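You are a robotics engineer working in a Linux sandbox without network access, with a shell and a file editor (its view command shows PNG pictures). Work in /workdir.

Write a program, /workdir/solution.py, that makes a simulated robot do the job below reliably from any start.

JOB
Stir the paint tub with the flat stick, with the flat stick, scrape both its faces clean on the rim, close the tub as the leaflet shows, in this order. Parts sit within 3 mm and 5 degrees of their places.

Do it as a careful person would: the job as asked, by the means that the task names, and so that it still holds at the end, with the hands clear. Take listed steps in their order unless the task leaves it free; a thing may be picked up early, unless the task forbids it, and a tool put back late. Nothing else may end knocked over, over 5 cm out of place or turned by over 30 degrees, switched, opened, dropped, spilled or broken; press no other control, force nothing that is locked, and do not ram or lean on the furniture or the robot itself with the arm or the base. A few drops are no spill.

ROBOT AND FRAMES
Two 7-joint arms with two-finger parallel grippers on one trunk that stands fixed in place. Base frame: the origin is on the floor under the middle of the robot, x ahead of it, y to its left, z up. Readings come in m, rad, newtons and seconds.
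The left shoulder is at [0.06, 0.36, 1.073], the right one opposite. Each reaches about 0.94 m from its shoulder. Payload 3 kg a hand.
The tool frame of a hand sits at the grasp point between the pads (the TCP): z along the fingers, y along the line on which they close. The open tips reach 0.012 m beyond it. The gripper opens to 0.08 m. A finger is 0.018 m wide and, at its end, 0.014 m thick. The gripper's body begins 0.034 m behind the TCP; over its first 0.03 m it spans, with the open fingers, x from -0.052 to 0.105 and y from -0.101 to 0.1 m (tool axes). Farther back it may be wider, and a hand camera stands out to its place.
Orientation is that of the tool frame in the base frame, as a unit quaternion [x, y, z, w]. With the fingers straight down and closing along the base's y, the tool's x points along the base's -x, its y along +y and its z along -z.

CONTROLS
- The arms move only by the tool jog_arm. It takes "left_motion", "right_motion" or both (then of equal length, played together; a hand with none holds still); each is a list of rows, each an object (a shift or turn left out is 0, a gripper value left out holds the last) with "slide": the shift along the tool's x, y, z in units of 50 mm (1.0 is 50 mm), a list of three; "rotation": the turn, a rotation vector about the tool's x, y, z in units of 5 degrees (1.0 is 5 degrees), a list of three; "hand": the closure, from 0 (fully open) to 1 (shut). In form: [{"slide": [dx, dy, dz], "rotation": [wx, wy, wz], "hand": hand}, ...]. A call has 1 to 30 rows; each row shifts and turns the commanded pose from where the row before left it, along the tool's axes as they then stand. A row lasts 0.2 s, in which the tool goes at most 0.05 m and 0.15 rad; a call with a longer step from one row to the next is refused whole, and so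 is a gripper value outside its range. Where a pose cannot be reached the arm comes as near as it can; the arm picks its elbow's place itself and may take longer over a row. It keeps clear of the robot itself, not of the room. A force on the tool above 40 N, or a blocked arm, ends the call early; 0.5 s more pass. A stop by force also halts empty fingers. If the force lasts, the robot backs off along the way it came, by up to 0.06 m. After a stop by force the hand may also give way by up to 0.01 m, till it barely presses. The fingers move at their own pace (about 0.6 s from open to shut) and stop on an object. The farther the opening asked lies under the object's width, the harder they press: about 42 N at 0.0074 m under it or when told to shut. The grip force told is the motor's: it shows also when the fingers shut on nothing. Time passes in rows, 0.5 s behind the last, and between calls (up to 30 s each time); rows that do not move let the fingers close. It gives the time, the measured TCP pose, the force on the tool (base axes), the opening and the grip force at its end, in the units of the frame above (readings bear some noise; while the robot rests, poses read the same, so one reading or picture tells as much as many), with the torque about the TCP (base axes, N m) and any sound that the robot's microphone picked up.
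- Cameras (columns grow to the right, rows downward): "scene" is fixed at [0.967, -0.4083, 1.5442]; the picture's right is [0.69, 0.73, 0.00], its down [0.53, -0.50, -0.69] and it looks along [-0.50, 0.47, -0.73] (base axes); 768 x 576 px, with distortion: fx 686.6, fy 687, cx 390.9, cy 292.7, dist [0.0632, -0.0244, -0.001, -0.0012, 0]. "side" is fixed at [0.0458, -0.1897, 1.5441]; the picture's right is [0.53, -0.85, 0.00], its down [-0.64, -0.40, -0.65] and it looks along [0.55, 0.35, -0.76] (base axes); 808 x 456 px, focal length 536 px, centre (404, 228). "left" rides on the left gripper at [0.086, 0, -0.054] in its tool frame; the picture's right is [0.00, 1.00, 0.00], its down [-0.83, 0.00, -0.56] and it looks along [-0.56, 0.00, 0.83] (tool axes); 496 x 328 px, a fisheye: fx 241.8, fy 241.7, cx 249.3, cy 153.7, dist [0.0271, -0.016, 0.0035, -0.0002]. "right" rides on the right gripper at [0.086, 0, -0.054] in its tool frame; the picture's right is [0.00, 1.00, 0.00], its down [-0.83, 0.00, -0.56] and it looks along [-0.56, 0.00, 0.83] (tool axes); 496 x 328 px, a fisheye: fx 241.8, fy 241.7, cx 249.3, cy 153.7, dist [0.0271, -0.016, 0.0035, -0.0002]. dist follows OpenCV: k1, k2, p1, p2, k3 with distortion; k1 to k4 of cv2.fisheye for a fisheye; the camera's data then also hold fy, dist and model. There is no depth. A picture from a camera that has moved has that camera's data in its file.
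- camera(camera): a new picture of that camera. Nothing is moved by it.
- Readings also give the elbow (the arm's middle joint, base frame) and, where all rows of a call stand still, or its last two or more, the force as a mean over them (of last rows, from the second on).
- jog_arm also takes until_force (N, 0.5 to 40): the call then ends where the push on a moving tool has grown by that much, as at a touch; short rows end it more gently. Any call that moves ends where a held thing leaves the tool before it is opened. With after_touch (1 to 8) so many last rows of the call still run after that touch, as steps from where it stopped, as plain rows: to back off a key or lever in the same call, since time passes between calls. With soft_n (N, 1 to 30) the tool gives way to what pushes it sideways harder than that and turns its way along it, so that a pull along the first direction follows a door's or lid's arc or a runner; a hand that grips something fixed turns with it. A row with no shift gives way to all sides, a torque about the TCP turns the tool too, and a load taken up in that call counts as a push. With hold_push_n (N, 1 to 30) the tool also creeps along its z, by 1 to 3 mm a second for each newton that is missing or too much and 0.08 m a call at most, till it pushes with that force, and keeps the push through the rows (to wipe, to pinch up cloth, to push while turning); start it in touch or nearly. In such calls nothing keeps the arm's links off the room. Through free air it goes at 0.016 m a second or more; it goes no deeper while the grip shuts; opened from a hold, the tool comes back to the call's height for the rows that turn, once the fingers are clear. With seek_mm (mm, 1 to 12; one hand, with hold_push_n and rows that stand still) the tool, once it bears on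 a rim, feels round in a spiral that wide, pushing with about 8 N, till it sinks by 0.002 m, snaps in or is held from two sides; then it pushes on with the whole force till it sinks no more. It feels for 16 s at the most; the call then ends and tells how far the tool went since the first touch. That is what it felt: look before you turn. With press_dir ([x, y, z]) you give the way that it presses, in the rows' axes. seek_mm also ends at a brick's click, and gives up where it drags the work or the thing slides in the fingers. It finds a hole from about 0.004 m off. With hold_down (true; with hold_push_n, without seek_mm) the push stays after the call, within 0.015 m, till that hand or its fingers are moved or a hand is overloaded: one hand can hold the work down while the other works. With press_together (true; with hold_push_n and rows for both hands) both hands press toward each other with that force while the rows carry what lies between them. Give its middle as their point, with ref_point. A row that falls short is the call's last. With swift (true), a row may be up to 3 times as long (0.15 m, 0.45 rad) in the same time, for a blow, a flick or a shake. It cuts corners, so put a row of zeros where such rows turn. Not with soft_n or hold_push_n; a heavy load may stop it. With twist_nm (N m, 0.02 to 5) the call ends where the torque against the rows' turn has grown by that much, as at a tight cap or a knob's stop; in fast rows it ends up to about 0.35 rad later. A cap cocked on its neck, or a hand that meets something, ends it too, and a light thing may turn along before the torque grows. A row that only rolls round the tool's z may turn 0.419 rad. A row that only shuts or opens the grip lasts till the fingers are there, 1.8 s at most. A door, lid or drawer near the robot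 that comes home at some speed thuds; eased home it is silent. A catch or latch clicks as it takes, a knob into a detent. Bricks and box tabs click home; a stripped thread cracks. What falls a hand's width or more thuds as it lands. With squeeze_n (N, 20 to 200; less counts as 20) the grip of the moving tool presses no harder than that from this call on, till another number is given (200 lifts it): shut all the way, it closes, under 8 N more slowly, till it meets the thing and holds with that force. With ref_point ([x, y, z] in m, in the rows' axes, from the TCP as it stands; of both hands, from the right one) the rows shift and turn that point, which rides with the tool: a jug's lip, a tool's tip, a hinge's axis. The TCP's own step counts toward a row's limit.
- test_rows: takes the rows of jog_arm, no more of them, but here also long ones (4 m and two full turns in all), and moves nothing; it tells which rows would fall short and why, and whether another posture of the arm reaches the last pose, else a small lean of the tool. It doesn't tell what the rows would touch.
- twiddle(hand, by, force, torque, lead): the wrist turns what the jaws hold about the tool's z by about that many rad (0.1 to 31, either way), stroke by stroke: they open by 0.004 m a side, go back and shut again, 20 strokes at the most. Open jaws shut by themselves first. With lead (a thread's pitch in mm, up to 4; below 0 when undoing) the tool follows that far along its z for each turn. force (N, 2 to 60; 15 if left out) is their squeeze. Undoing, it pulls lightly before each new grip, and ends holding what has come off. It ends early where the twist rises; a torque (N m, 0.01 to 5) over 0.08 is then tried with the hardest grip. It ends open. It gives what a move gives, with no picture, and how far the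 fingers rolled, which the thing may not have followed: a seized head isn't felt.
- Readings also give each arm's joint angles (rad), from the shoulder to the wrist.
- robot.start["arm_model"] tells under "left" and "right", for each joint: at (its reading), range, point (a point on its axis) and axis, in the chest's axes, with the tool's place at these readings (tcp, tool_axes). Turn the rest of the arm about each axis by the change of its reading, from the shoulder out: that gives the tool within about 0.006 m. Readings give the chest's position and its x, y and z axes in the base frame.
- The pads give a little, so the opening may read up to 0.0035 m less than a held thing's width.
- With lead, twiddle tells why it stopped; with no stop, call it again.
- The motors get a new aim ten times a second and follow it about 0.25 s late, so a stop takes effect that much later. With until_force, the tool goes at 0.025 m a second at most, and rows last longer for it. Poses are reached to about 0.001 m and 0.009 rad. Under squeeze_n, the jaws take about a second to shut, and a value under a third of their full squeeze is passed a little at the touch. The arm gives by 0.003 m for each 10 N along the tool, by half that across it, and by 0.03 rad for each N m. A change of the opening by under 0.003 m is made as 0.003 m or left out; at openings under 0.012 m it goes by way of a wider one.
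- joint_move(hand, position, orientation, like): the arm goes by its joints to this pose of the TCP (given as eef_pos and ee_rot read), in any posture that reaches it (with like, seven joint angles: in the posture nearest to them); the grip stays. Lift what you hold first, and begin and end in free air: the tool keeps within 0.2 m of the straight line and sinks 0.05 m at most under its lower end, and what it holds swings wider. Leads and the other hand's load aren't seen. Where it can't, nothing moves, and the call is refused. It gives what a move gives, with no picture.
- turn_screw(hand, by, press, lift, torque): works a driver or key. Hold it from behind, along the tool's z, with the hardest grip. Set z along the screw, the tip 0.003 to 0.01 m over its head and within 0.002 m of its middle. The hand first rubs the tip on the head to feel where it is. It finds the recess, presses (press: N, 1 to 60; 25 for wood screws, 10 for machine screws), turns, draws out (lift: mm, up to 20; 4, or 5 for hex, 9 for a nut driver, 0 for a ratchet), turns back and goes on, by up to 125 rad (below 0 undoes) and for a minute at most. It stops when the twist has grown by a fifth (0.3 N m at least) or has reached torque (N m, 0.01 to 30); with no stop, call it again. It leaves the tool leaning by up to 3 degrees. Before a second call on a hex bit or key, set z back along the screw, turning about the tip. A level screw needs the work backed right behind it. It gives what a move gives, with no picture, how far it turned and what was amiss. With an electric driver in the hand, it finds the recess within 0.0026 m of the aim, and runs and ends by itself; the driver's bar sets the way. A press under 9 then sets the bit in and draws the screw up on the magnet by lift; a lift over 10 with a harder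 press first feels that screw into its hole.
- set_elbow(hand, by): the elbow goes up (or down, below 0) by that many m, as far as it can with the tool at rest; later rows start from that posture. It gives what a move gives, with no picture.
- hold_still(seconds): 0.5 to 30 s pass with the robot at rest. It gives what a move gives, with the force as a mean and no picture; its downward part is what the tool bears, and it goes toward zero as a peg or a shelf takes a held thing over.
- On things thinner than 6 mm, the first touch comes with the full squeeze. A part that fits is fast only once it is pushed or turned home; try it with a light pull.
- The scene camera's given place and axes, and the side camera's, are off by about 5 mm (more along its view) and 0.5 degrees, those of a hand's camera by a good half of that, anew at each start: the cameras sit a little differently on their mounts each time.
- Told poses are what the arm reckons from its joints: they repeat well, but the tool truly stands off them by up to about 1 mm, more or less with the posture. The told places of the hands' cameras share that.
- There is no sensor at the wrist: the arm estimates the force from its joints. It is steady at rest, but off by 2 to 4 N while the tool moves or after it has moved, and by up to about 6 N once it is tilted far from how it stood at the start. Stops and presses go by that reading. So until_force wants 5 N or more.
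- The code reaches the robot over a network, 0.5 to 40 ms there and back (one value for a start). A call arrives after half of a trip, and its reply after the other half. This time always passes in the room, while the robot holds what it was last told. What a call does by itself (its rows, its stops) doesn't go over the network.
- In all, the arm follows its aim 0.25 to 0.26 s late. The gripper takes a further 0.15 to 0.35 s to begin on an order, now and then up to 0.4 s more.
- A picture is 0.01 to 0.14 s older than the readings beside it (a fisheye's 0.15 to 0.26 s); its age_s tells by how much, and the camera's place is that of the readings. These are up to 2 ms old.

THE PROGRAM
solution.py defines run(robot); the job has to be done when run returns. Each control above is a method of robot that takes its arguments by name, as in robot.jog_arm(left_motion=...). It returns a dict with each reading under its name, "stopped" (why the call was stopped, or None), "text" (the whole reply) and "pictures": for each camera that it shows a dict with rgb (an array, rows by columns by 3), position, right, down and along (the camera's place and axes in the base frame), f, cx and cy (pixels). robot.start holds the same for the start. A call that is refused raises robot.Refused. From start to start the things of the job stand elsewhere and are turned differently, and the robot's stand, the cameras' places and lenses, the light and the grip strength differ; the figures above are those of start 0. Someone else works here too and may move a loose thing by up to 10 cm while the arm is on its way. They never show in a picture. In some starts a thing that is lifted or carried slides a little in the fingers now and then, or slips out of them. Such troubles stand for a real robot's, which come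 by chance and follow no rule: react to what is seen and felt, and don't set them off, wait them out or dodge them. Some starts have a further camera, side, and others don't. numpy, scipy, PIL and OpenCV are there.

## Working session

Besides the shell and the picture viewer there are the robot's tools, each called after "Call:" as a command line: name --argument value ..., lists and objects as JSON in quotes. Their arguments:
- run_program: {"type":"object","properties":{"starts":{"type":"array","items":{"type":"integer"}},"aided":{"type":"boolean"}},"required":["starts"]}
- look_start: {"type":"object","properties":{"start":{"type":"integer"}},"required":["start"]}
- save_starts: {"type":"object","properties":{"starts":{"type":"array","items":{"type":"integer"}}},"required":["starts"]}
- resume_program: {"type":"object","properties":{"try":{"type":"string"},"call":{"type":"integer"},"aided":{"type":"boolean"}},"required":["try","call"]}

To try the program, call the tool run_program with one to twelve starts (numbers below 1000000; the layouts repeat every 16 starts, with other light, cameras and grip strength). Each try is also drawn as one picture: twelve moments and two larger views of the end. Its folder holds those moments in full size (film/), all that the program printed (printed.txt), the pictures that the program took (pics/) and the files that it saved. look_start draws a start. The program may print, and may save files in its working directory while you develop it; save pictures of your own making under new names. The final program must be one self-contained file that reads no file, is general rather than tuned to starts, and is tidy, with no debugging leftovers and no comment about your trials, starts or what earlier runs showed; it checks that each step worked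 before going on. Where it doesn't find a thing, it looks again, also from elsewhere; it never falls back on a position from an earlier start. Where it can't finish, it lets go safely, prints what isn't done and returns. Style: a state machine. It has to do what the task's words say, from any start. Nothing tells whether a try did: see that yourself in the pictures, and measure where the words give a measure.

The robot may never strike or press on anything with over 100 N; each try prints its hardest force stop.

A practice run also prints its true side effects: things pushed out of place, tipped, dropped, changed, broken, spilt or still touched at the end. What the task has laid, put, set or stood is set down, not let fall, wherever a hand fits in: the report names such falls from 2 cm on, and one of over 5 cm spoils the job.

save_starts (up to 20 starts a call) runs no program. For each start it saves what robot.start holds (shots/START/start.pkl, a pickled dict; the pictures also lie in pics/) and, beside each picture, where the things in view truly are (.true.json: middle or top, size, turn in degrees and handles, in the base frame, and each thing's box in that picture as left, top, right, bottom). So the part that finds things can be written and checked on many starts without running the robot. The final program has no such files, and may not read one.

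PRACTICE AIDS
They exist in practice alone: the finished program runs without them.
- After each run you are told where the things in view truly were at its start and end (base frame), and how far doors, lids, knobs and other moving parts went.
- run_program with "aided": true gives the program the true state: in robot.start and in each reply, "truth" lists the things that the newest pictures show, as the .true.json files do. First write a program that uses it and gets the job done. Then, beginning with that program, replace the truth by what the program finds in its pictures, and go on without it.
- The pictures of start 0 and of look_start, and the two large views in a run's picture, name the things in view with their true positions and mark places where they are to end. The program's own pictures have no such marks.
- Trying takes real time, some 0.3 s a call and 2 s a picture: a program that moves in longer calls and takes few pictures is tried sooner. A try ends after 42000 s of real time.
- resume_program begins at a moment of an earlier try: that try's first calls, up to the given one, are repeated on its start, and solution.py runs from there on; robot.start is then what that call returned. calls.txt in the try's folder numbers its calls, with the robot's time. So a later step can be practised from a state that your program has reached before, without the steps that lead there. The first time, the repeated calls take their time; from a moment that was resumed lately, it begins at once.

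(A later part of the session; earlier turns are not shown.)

```bash
cd /workdir && ls -la . src && wc -l src/*.py && cat src/10_base.py src/20_arm.py
```

```text
.:
total 76
drwxr-xr-x  9 agent agent  4096 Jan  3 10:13 .
drwxr-xr-x 22 root  root   4096 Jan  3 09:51 ..
drwxr-xr-x  2 agent agent  4096 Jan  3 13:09 dev
drwxr-xr-x  2 agent agent  4096 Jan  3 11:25 my
drwxr-xr-x  2 agent agent  4096 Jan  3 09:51 pics
drwxr-xr-x 38 agent agent  4096 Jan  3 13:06 runs
drwxr-xr-x 18 agent agent  4096 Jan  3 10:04 shots
-rw-r--r--  1 agent agent 37433 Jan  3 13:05 solution.py
drwxr-xr-x  2 agent agent  4096 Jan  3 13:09 src
drwxr-xr-x  3 agent agent  4096 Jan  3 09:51 start0

src:
total 92
drwxr-xr-x 2 agent agent  4096 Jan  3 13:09 .
drwxr-xr-x 9 agent agent  4096 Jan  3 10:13 ..
-rw-r--r-- 1 agent agent  2334 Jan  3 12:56 10_base.py
-rw-r--r-- 1 agent agent  5274 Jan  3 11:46 20_arm.py
-rw-r--r-- 1 agent agent  8970 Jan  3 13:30 25_shapes.py
-rw-r--r-- 1 agent agent  3002 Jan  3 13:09 30_camera.py
-rw-r--r-- 1 agent agent  1556 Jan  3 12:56 40_world.py
-rw-r--r-- 1 agent agent 11294 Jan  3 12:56 50_hand.py
-rw-r--r-- 1 agent agent  6146 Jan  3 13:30 60_fit.py
-rw-r--r-- 1 agent agent  7959 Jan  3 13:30 62_find.py
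-rw-r--r-- 1 agent agent 11093 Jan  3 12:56 70_plan.py
-rw-r--r-- 1 agent agent 10177 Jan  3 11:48 80_job.py
  101 src/10_base.py
  114 src/20_arm.py
  196 src/25_shapes.py
   61 src/30_camera.py
   47 src/40_world.py
  229 src/50_hand.py
  109 src/60_fit.py
  144 src/62_find.py
  223 src/70_plan.py
  250 src/80_job.py
 1474 total
import contextlib
import functools
import itertools
import math
from collections import namedtuple

import cv2
import numpy as np
from scipy import ndimage
from scipy.optimize import least_squares
from scipy.spatial.transform import Rotation

# ---------------------------------------------------------------- geometry

X, Y, Z = np.eye(3)
DEG = math.pi / 180


def unit(v):
    v = np.asarray(v, float)
    return v / np.maximum(np.linalg.norm(v, axis=-1, keepdims=True), 1e-12)


def norm(v):
    return float(np.linalg.norm(v))


def rot(v):
    return Rotation.from_rotvec(v).as_matrix()


def rotvec(R):
    return Rotation.from_matrix(R).as_rotvec()


def angle(a, b):
    return math.acos(np.clip(unit(a) @ unit(b), -1, 1))


def heading(a):
    return np.stack([np.cos(a), np.sin(a), np.zeros_like(a)], -1)


def pose(p=(0, 0, 0), R=np.eye(3)):
    T = np.zeros(np.broadcast_shapes(np.shape(p)[:-1], np.shape(R)[:-2]) + (4, 4))
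    T[..., :3, :3], T[..., :3, 3], T[..., 3, 3] = R, p, 1
    return T


def frame(p, z, y=None):
    """The pose at p with this z axis and a y axis as near to y as may be."""
    z = unit(z)
    if y is None:
        y = Y if abs(z[1]) < 0.9 else X
    y = unit(y - z * (y @ z))
    return pose(p, np.column_stack([np.cross(y, z), y, z]))


def spin(v):
    return pose(R=rot(v))


def shifted(T, d):
    T = T.copy()
    T[..., :3, 3] += d
    return T


def inv(T):
    return np.linalg.inv(T)


def apply(T, points):
    return points @ np.swapaxes(T[..., :3, :3], -1, -2) + T[..., None, :3, 3]


def between(A, B, s):
    """The pose at the fraction s of the straight way from A to B."""
    turn = rotvec(A[:3, :3].T @ B[:3, :3])
    return pose(A[:3, 3] + s * (B[:3, 3] - A[:3, 3]), A[:3, :3] @ rot(turn * s))


def apart(A, B):
    """Distance and angle between two poses."""
    return norm(B[:3, 3] - A[:3, 3]), norm(rotvec(A[:3, :3].T @ B[:3, :3]))


def divide(way, step, turn):
    """The poses after the first along a polyline of poses, at most step and turn apart."""
    out = []
    for A, B in zip(way, way[1:]):
        d, a = apart(A, B)
        n = max(1, math.ceil(max(d / step, a / turn)))
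        out += [between(A, B, (i + 1) / n) for i in range(n)]
    return out


class Trouble(Exception):
    """A step did not work out; the state machine looks again and retries."""


# ---------------------------------------------------------------- arm model

def balls(xs, ys, zs, r):
    return np.array([[x, y, z, r] for x in xs for y in ys for z in zs])


HAND_BALLS = np.vstack([
    balls([-0.016, 0.016], np.linspace(-0.086, 0.086, 9), [-0.05, -0.072], 0.016),
    balls([0], np.linspace(-0.072, 0.072, 5), [-0.1, -0.125], 0.034),
    balls([-0.044], [-0.012, 0.012], [-0.042, -0.06, -0.078], 0.009),
    balls([0.088], [0], [-0.054], 0.022),
    balls([0.075], [0], [-0.08], 0.02),
    balls([0.055], [0], [-0.105], 0.02),
    balls([0], [0], [-0.15, -0.185, -0.215, -0.24], 0.053),
])


FINGER_BALLS = np.vstack([balls([-0.006, 0.006], [0.003, 0.011], [0.009, 0.001], 0.003),
                          balls([0], [0.012], [-0.008], 0.011), balls([0], [0.022], [-0.024], 0.013)])


def finger_balls(opening):
    """Balls that cover both fingers at this opening (or each of these), in the tool frame."""
    one = FINGER_BALLS + np.asarray(opening)[..., None, None] * [0, 0.5, 0, 0]
    return np.concatenate([one, one * [1, -1, 1, 1]], -2)


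def place_balls(T, local):
    centres = apply(T, local[..., :3])
    return np.concatenate([centres, np.broadcast_to(local[..., 3:], centres.shape[:-1] + (1,))], -1)


class Arm:
    """Forward and inverse kinematics of one arm, for many postures at once."""

    def __init__(self, model, chest):
        self.zero = np.array(model["at"])
        self.low, self.high = np.array(model["range"]).T
        self.points = np.array(model["point"]) + chest
        self.axes = unit(model["axis"])
        x, y, z = model["tool_axes"]
        self.tool = frame(np.array(model["tcp"]) + chest, np.array(z), np.array(y))
        self.cross = np.array([np.cross(np.eye(3), a) for a in self.axes])
        self.shoulder, _, upper, elbow, wrist = self.points[:5]
        back = self.axes[4] * np.sign(self.axes[4] @ (elbow - wrist))
        hinge, side = self.axes[3], self.axes[5]
        self.link_balls = [
            (2, np.array([[*(self.shoulder + s * (upper - self.shoulder)), 0.07] for s in (0.3, 0.6, 0.9)]
                         + [[*(elbow + s * hinge), 0.062] for s in (-0.055, 0.055)])),
            (4, np.array([[*(wrist + s * back), 0.06] for s in (0, 0.17, 0.24, 0.31)]
                         + [[*(wrist + s * back + t * side), 0.052]
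                            for s in (0, 0.06, 0.12) for t in (-0.075, 0.075)]))]

    def links(self, q):
        d = np.atleast_2d(q) - self.zero
        T, out = np.eye(4), []
        for i, K in enumerate(self.cross):
            J = np.tile(np.eye(4), (len(d), 1, 1))
            J[:, :3, :3] += np.sin(d[:, i, None, None]) * K + (1 - np.cos(d[:, i, None, None])) * (K @ K)
            J[:, :3, 3] = self.points[i] - J[:, :3, :3] @ self.points[i]
            T = T @ J
            out.append(T)
        return out

    def forward(self, q):
        return self.links(q)[-1] @ self.tool

    def arm_balls(self, q):
        links = self.links(q)
        return np.concatenate([place_balls(links[i], b) for i, b in self.link_balls], 1)

    def solve(self, goals, seeds, rounds=30):
        """Damped least squares from the seeds. Gives the postures and which of them reach."""
        q = np.array(seeds, float)
        for k in range(rounds + 1):
            links = self.links(q)
            T = links[-1] @ self.tool
            error = np.hstack([goals[:, :3, 3] - T[:, :3, 3],
                               0.3 * rotvec(goals[:, :3, :3] @ np.swapaxes(T[:, :3, :3], 1, 2))])
            size = np.linalg.norm(error, axis=1)
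            if k == rounds or size.max() < 1e-4:
                return q, size < 5e-4
            J = np.empty((len(q), 6, 7))
            for i, L in enumerate(links):
                axis = L[:, :3, :3] @ self.axes[i]
                point = L[:, :3, :3] @ self.points[i] + L[:, :3, 3]
                J[:, :3, i], J[:, 3:, i] = np.cross(axis, T[:, :3, 3] - point), 0.3 * axis
            Jt = np.swapaxes(J, 1, 2)
            damping = (1e-5 + 0.02 * size)[:, None, None] * np.eye(6)
            step = (Jt @ np.linalg.solve(J @ Jt + damping, error[..., None]))[..., 0]
            step /= np.maximum(1, np.abs(step).max(1, keepdims=True) / 0.5)
            q = np.clip(q + step, self.low, self.high)

    def seeds(self, goal):
        """Elbow-up postures that face the goal, with several swivels and turns of the wrist."""
        reach = goal[:3, 3] - 0.2 * goal[:3, 2] - self.shoulder
        sign = self.axes[0][2]
        base = sign * math.atan2(reach[1], reach[0])
        out = np.array([[base - 0.6 * s, 0.3, s, 1.7, 0, 1.1, 0] for s in (0, -0.7, 0.7)])
        rolls = []
        for q, T in zip(out, self.forward(out)):
            x = T[:3, :3].T @ goal[:3, 0]
            roll = sign * math.atan2(x[1], x[0])
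            rolls.append([[*q[:6], r] for r in (roll - 2 * math.pi, roll, roll + 2 * math.pi)
                          if self.low[6] - 0.7 < r < self.high[6] + 0.7])
        return np.clip(sum(rolls, []), self.low, self.high)

    def slack(self, q):
        """How far (rad) postures are from a joint's stop, a straight elbow or a straight wrist."""
        q = np.atleast_2d(q)
        stops = np.minimum(q - self.low, self.high - q).min(1)
        return np.minimum(stops, q[:, 3] - 0.55)
```

```bash
cd /workdir && cat src/25_shapes.py src/30_camera.py src/40_world.py
```

```text
# ---------------------------------------------------------------- the shapes of things

TABLE = 0.74
TUB_FLOOR, TUB_HEIGHT, PAINT_LEVEL = 0.006, 0.08, 0.035
STICK_LENGTH, GLASS_FLOOR = 0.2, 0.012
LEAFLET_HALF, LEAFLET_RISE, LEAFLET_RUN, LEAFLET_DEPTH = 0.21, 0.265, 0.135, 0.195


def mm(values):
    return np.array(values, float) / 1000


# Round things, along their own z from the foot up: the corners (height, radius) of the outside, and other rims.
PROFILES = {
    "tub": mm([(0, 57.7), (25.5, 57.7), (25.5, 48.5), (80, 48.5)]),
    "glass": mm([(0, 24), (100, 24)]),
    "lid": mm([(0, 54.5), (10.3, 54.5), (10.3, 17.5), (29, 17.5), (29, 15), (41, 15)]),
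    "ring": mm([(0, 24), (13, 24)]),
    "sieve": mm([(0, 11), (22, 11), (22, 15), (30, 15)]),
    "spout": mm([(0, 20.5), (23, 20.5), (33.5, 8.7), (36, 8.7), (36, 4.4), (47, 4.4), (51, 3.4)]),
    "cap": mm([(0, 8.4), (21, 8.4)]),
}
RIMS = {"tub": mm([(25.5, 49.7)]), "lid": mm([(41, 12)]), "ring": mm([(0, 19), (13, 19)]), "sieve": mm([(30, 8.5)]), "spout": mm([(0, 16.5)])}
PLAIN = ("spout", "cap")  # Of one dark colour, so that only their silhouettes show.

# Flat things: their plane in the thing's frame, the corners of the outline in it, and half the thickness.
SLABS = {
    "tub": (pose([0, 0, -TUB_FLOOR / 2]), mm([(-65, -65), (65, -65), (65, 65), (-65, 65)]), TUB_FLOOR / 2),
    "stick": (spin(X * 90 * DEG), mm([(-12.5, 8), (-9, 2), (-4, 0), (4, 0), (9, 2), (12.5, 8), (12.5, 190),
                                      (9, 197), (4, 200), (-4, 200), (-9, 197), (-12.5, 190)]), 0.001),
    "leaflet": (spin(X * math.atan2(LEAFLET_RISE, LEAFLET_RUN)),
                mm([(-210, 0), (210, 0), (210, 297), (-210, 297)]), 0.0005),
}

# What the camera sees of its own gripper, in the tool frame; the finger is the one at +y, with the jaws shut.
FINGER_BOXES = mm([[(-9.5, -0.8, -10), (9.5, 14.5, 12.5)], [(-10, 5, -20), (10, 24, 0)], [(-11, 12, -36), (11, 36, -14)]])
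PALM_BOX = mm([(-33, -110, -100), (33, 110, -33)])

# How the parts can lie on the table: tilt of the axis and height of the foot. The first is the handiest.
RESTS = {
    "lid": [(0.0, 0.0)],
    "ring": [(0.0, 0.0)],
    "sieve": [(0.0, 0.0)],
    "spout": [(90 * DEG, 0.0205), (121 * DEG, 0.0295), (0.0, 0.0)],
    "cap": [(90 * DEG, 0.0084), (0.0, 0.0)],
}


def kind_of(name):
    return name.split()[-1]


def levelled(P):
    """The same pose of a round thing, turned about its axis so that its y axis is level."""
    return frame(P[:3, 3], P[:3, 2], np.cross(Z, P[:3, 2]) if abs(P[2, 2]) < 0.97 else Y)


def yaw_of(P):
    return math.atan2(-P[0, 1], P[1, 1])


@functools.cache
def cylinders(kind, pick=max):
    """Cylinders (from, to, radius) round a thing or, with pick=min, inside it."""
    if kind == "stick":
        return [(0.0, STICK_LENGTH, 0.0125)]
    out = [(-TUB_FLOOR, 0.0, 0.092)] if kind == "tub" and pick is max else []
    for a, b in zip(PROFILES[kind], PROFILES[kind][1:]):
        if b[0] > a[0]:
            cuts = np.linspace(a, b, 2 + int(abs(b[1] - a[1]) / 0.004))
            out += [(p[0], q[0], pick(p[1], q[1])) for p, q in zip(cuts, cuts[1:])]
    return out


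def bulk_of(name):
    """The middle of a thing's bulk, in its own frame."""
    if name == "leaflet":
        return np.array([0, LEAFLET_RUN, LEAFLET_RISE]) / 2
    low, high, radius = np.array(cylinders(kind_of(name))).T
    return np.average((low + high) / 2, weights=(high - low) * radius ** 2) * Z


def middle_of(name, T):
    return apply(T, bulk_of(name)[None])[..., 0, :]


def cover(name):
    """Balls that cover a thing, in its own frame."""
    out = []
    for low, high, radius in cylinders(kind_of(name)):
        r = min(radius, max(high - low, 0.006) / 2)
        around = [0 * X] if radius - r < 0.002 else [(radius - r) * heading(a * 30 * DEG) for a in range(12)]
        for z in np.linspace(low + r, high - r, math.ceil(max(high - low - 2 * r, 0) / (1.5 * r)) + 1):
            out += [[*(p + z * Z), r] for p in around]
    return np.array(out)


def distance_to(name, T, points):
    """Distance of points from the thing at T, below zero inside it."""
    local = (points - T[:3, 3]) @ T[:3, :3]
    x, y, z = np.moveaxis(local, -1, 0)
    if name == "leaflet":
        front = (z * LEAFLET_RUN - y * LEAFLET_RISE) / math.hypot(LEAFLET_RUN, LEAFLET_RISE)
        return np.maximum.reduce([np.abs(x) - LEAFLET_HALF, front, z - LEAFLET_RISE, y - LEAFLET_DEPTH]) - 0.004
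    gaps = []
    for low, high, radius in cylinders(kind_of(name)):
        a, b = np.hypot(x, y) - radius, np.maximum(low - z, z - high)
        gaps.append(np.hypot(np.maximum(a, 0), np.maximum(b, 0)) + np.minimum(np.maximum(a, b), 0))
    return np.minimum.reduce(gaps)


def sight_lines(T, points, eye):
    """Starts and ways of the lines from points to the eye, in the frame T."""
    return (points - T[:3, 3]) @ T[:3, :3], (eye - points) @ T[:3, :3]


def span(start, way, low, high):
    """The stretch (0 to 1) of lines in which a coordinate lies between low and high."""
    way = np.where(np.abs(way) < 1e-9, 1e-9, way)
    a, b = (low - start) / way, (high - start) / way
    return np.maximum(np.minimum(a, b), 0), np.minimum(np.maximum(a, b), 1)


def crosses_box(start, way, low, high):
    first, last = span(start, way, low, high)
    return first.max(-1) < last.min(-1)


def crosses_round(kind, start, way, margin):
    nearest = -(start[..., :2] * way[..., :2]).sum(-1) / np.maximum((way[..., :2] ** 2).sum(-1), 1e-12)
    hit = np.zeros(nearest.shape, bool)
    for low, high, radius in cylinders(kind, min):
        first, last = span(start[..., 2], way[..., 2], low - margin, high + margin)
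        t = np.clip(nearest, first, last)
        hit |= (first < last) & (np.hypot(start[..., 0] + t * way[..., 0], start[..., 1] + t * way[..., 1]) < radius + margin)
    return hit


def hides(name, T, points, eye, margin):
    """Whether the thing at T, grown by the margin, stands between points and the eye."""
    kind = kind_of(name)
    if kind in PROFILES:
        return crosses_round(kind, *sight_lines(T, points, eye), margin)
    plane, corners, half = SLABS[kind]
    return crosses_box(*sight_lines(T @ plane, points, eye),
                       np.r_[corners.min(0), -half] - margin, np.r_[corners.max(0), half] + margin)


def round_lines(kind, eye, spacing):
    """Points and directions on the rims and on the flanks of a round thing, for each eye in its frame."""
    profile = PROFILES[kind]
    closed = np.vstack([[0, 0], profile, [profile[-1, 0], 0]])
    ways = unit(np.diff(closed, axis=0))
    convex = ways[:-1, 1] * ways[1:, 0] - ways[:-1, 0] * ways[1:, 1] > 0.4
    for height, radius in [*profile[convex], *RIMS.get(kind, [])]:
        a = np.linspace(0, 2 * math.pi, max(round(2 * math.pi * radius / spacing), 8), endpoint=False)
        out = np.broadcast_to(heading(a), (len(eye), len(a), 3))
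        yield radius * out + height * Z, np.cross(Z, out)
    for (h0, r0), (h1, r1) in zip(profile, profile[1:]):
        if h1 - h0 > 0.003:
            touch = (r0 - (eye[:, 2] - h0) * (r0 - r1) / (h1 - h0)) / np.maximum(np.hypot(eye[:, 0], eye[:, 1]), 1e-6)
            count = max(round((h1 - h0) / spacing), 1)
            s = ((np.arange(count) + 0.5) / count)[:, None]
            for side in (1, -1):
                out = heading(np.arctan2(eye[:, 1], eye[:, 0]) + side * np.arccos(np.clip(touch, -1, 1)))[:, None]
                along = ((r1 - r0) * out + (h1 - h0) * Z) * (np.abs(touch) < 1)[:, None, None]
                yield r0 * out + h0 * Z + s * along, along + 0 * s


def flat_lines(kind, eye, spacing):
    """Points and directions on the silhouette of a flat thing, for each eye in its frame."""
    plane, corners, half = SLABS[kind]
    eye = apply(inv(plane), eye)
    corners = np.pad(corners, ((0, 0), (0, 1)))
    for a, b in zip(corners, np.roll(corners, -1, 0)):
        count = max(round(norm(b - a) / spacing), 1)
        edge_seen = (eye - a) @ np.cross(b - a, Z) > 0
        depth = half * np.sign(eye[:, 2]) * np.where(edge_seen, -1, 1)
        points = a + np.outer((np.arange(count) + 0.5) / count, b - a) + depth[:, None, None] * Z
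        yield apply(plane, points), 0 * points + plane[:3, :3] @ (b - a)


def outline(name, poses, eye, spacing):
    """For each pose of a thing: points on its edges, their directions, and which of them it does not hide itself."""
    kind = kind_of(name)
    eye = apply(inv(poses), eye[None])[:, 0]
    lines = [*(round_lines(kind, eye, spacing) if kind in PROFILES else ()),
             *(flat_lines(kind, eye, spacing) if kind in SLABS else ())]
    points, tangents = (np.concatenate(parts, 1) for parts in zip(*lines))
    seen = tangents.any(-1)
    if kind in PROFILES:
        rays = eye[:, None] - points
        seen &= ~crosses_round(kind, points - rays * (kind in PLAIN), rays * (1 + (kind in PLAIN)), -0.0002)
    return apply(poses, points), tangents @ np.swapaxes(poses[:, :3, :3], 1, 2), seen


# ---------------------------------------------------------------- the hands' cameras

def camera_pose(picture):
    return frame(picture["position"], picture["along"], np.array(picture["down"]))


class View:
    """One picture of a hand's fisheye camera. Its colour is brightness, redness and blueness, as logarithms."""

    def __init__(self, picture, hand):
        self.hand, self.tool, self.opening, self.told = hand, hand.pose, hand.width, camera_pose(picture)
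        self.focal = np.array([picture["f"], picture["fy"]])
        self.centre = np.array([picture["cx"], picture["cy"]])
        self.dist = picture["dist"]
        self.rgb = np.asarray(picture["rgb"], np.float32)
        self.tone = np.log(self.rgb + 25)
        logs = np.log(cv2.GaussianBlur(self.rgb, (0, 0), 0.8) + 8)
        self.colour = np.dstack([logs.max(-1), logs[..., 0] - logs[..., 1], logs[..., 2] - logs[..., 1]])

    @property
    def pose(self):
        return self.told @ self.hand.camera_error

    @property
    def eye(self):
        return self.pose[:3, 3]

    def project(self, points):
        c = (points - self.eye) @ self.pose[:3, :3]
        r = np.maximum(np.hypot(c[..., 0], c[..., 1]), 1e-9)
        t, k = np.minimum(np.arctan2(r, c[..., 2]), 1.5), self.dist
        bent = t * (1 + t ** 2 * (k[0] + t ** 2 * (k[1] + t ** 2 * (k[2] + t ** 2 * k[3]))))
        return c[..., :2] * (bent / r)[..., None] * self.focal + self.centre

    def sample(self, image, points):
        """The values of an image of this view where these points of the room are seen."""
        pixels = self.project(points).astype(np.float32).reshape(-1, 2)
        count = len(pixels)
        pixels = np.pad(pixels, ((0, -count % 1024), (0, 0))).reshape(-1, 1024, 2)
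        values = cv2.remap(image, pixels, None, cv2.INTER_LINEAR, borderMode=cv2.BORDER_REPLICATE)
        return values.reshape(-1, *image.shape[2:])[:count].reshape(points.shape[:-1] + image.shape[2:])

    def pixel_steps(self, points, tangents):
        """Shifts in the room that move points of a line by one pixel across it and along it."""
        ray = points - self.eye
        size = np.linalg.norm(ray, axis=-1, keepdims=True) / self.focal[0]
        across = unit(np.cross(ray, tangents))
        return across * size, unit(np.cross(across, ray)) * size

    def shows(self, points):
        """Whether points lie in the picture and clear of the camera's own gripper."""
        pixels = self.project(points)
        seen = ((pixels > 4) & (pixels < np.array(self.rgb.shape[1::-1]) - 5)).all(-1)
        seen &= np.linalg.norm(pixels - self.centre, axis=-1) < 1.06 * self.focal[0]
        start, way = sight_lines(self.tool, points, self.eye)
        start_right, way_right = start * [1, -1, 1], way * [1, -1, 1]
        for low, high in FINGER_BOXES + self.opening / 2 * Y:
            seen &= ~(crosses_box(start, way, low, high) | crosses_box(start_right, way_right, low, high))
        return seen & ~crosses_box(start, way, *PALM_BOX)


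# ---------------------------------------------------------------- the room

SIDE_LIMIT = 0.58


class World:
    """Where things were last seen, how far balls stay from them, and what they hide."""

    def __init__(self):
        self.things = {}
        self.footholds = []

    @contextlib.contextmanager
    def without(self, name):
        things = self.things
        self.things = {other: T for other, T in things.items() if other != name}
        try:
            yield
        finally:
            self.things = things

    def gap_to_things(self, spheres, skip=()):
        gap = SIDE_LIMIT - np.abs(spheres[..., 1])
        for name, T in self.things.items():
            if name not in skip:
                gap = np.minimum(gap, distance_to(name, T, spheres[..., :3]))
        return (gap - spheres[..., 3]).min(-1)

    @staticmethod
    def gap_to_table(spheres):
        return (spheres[..., 2] - spheres[..., 3] - TABLE).min(-1)

    def gap(self, spheres, skip=()):
        return np.minimum(self.gap_to_things(spheres, skip), self.gap_to_table(spheres))

    def in_sight(self, view, points, name, margin=0.0015):
        """Whether the view shows these points of the named thing; the glass hides nothing."""
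        seen = view.shows(points)
        live = np.nonzero(seen)
        hidden = np.zeros(len(live[0]), bool)
        for other, T in self.things.items():
            if other not in (name, "glass"):
                hidden |= hides(other, T, points[live], view.eye, margin)
        seen[live] = ~hidden
        return seen
```

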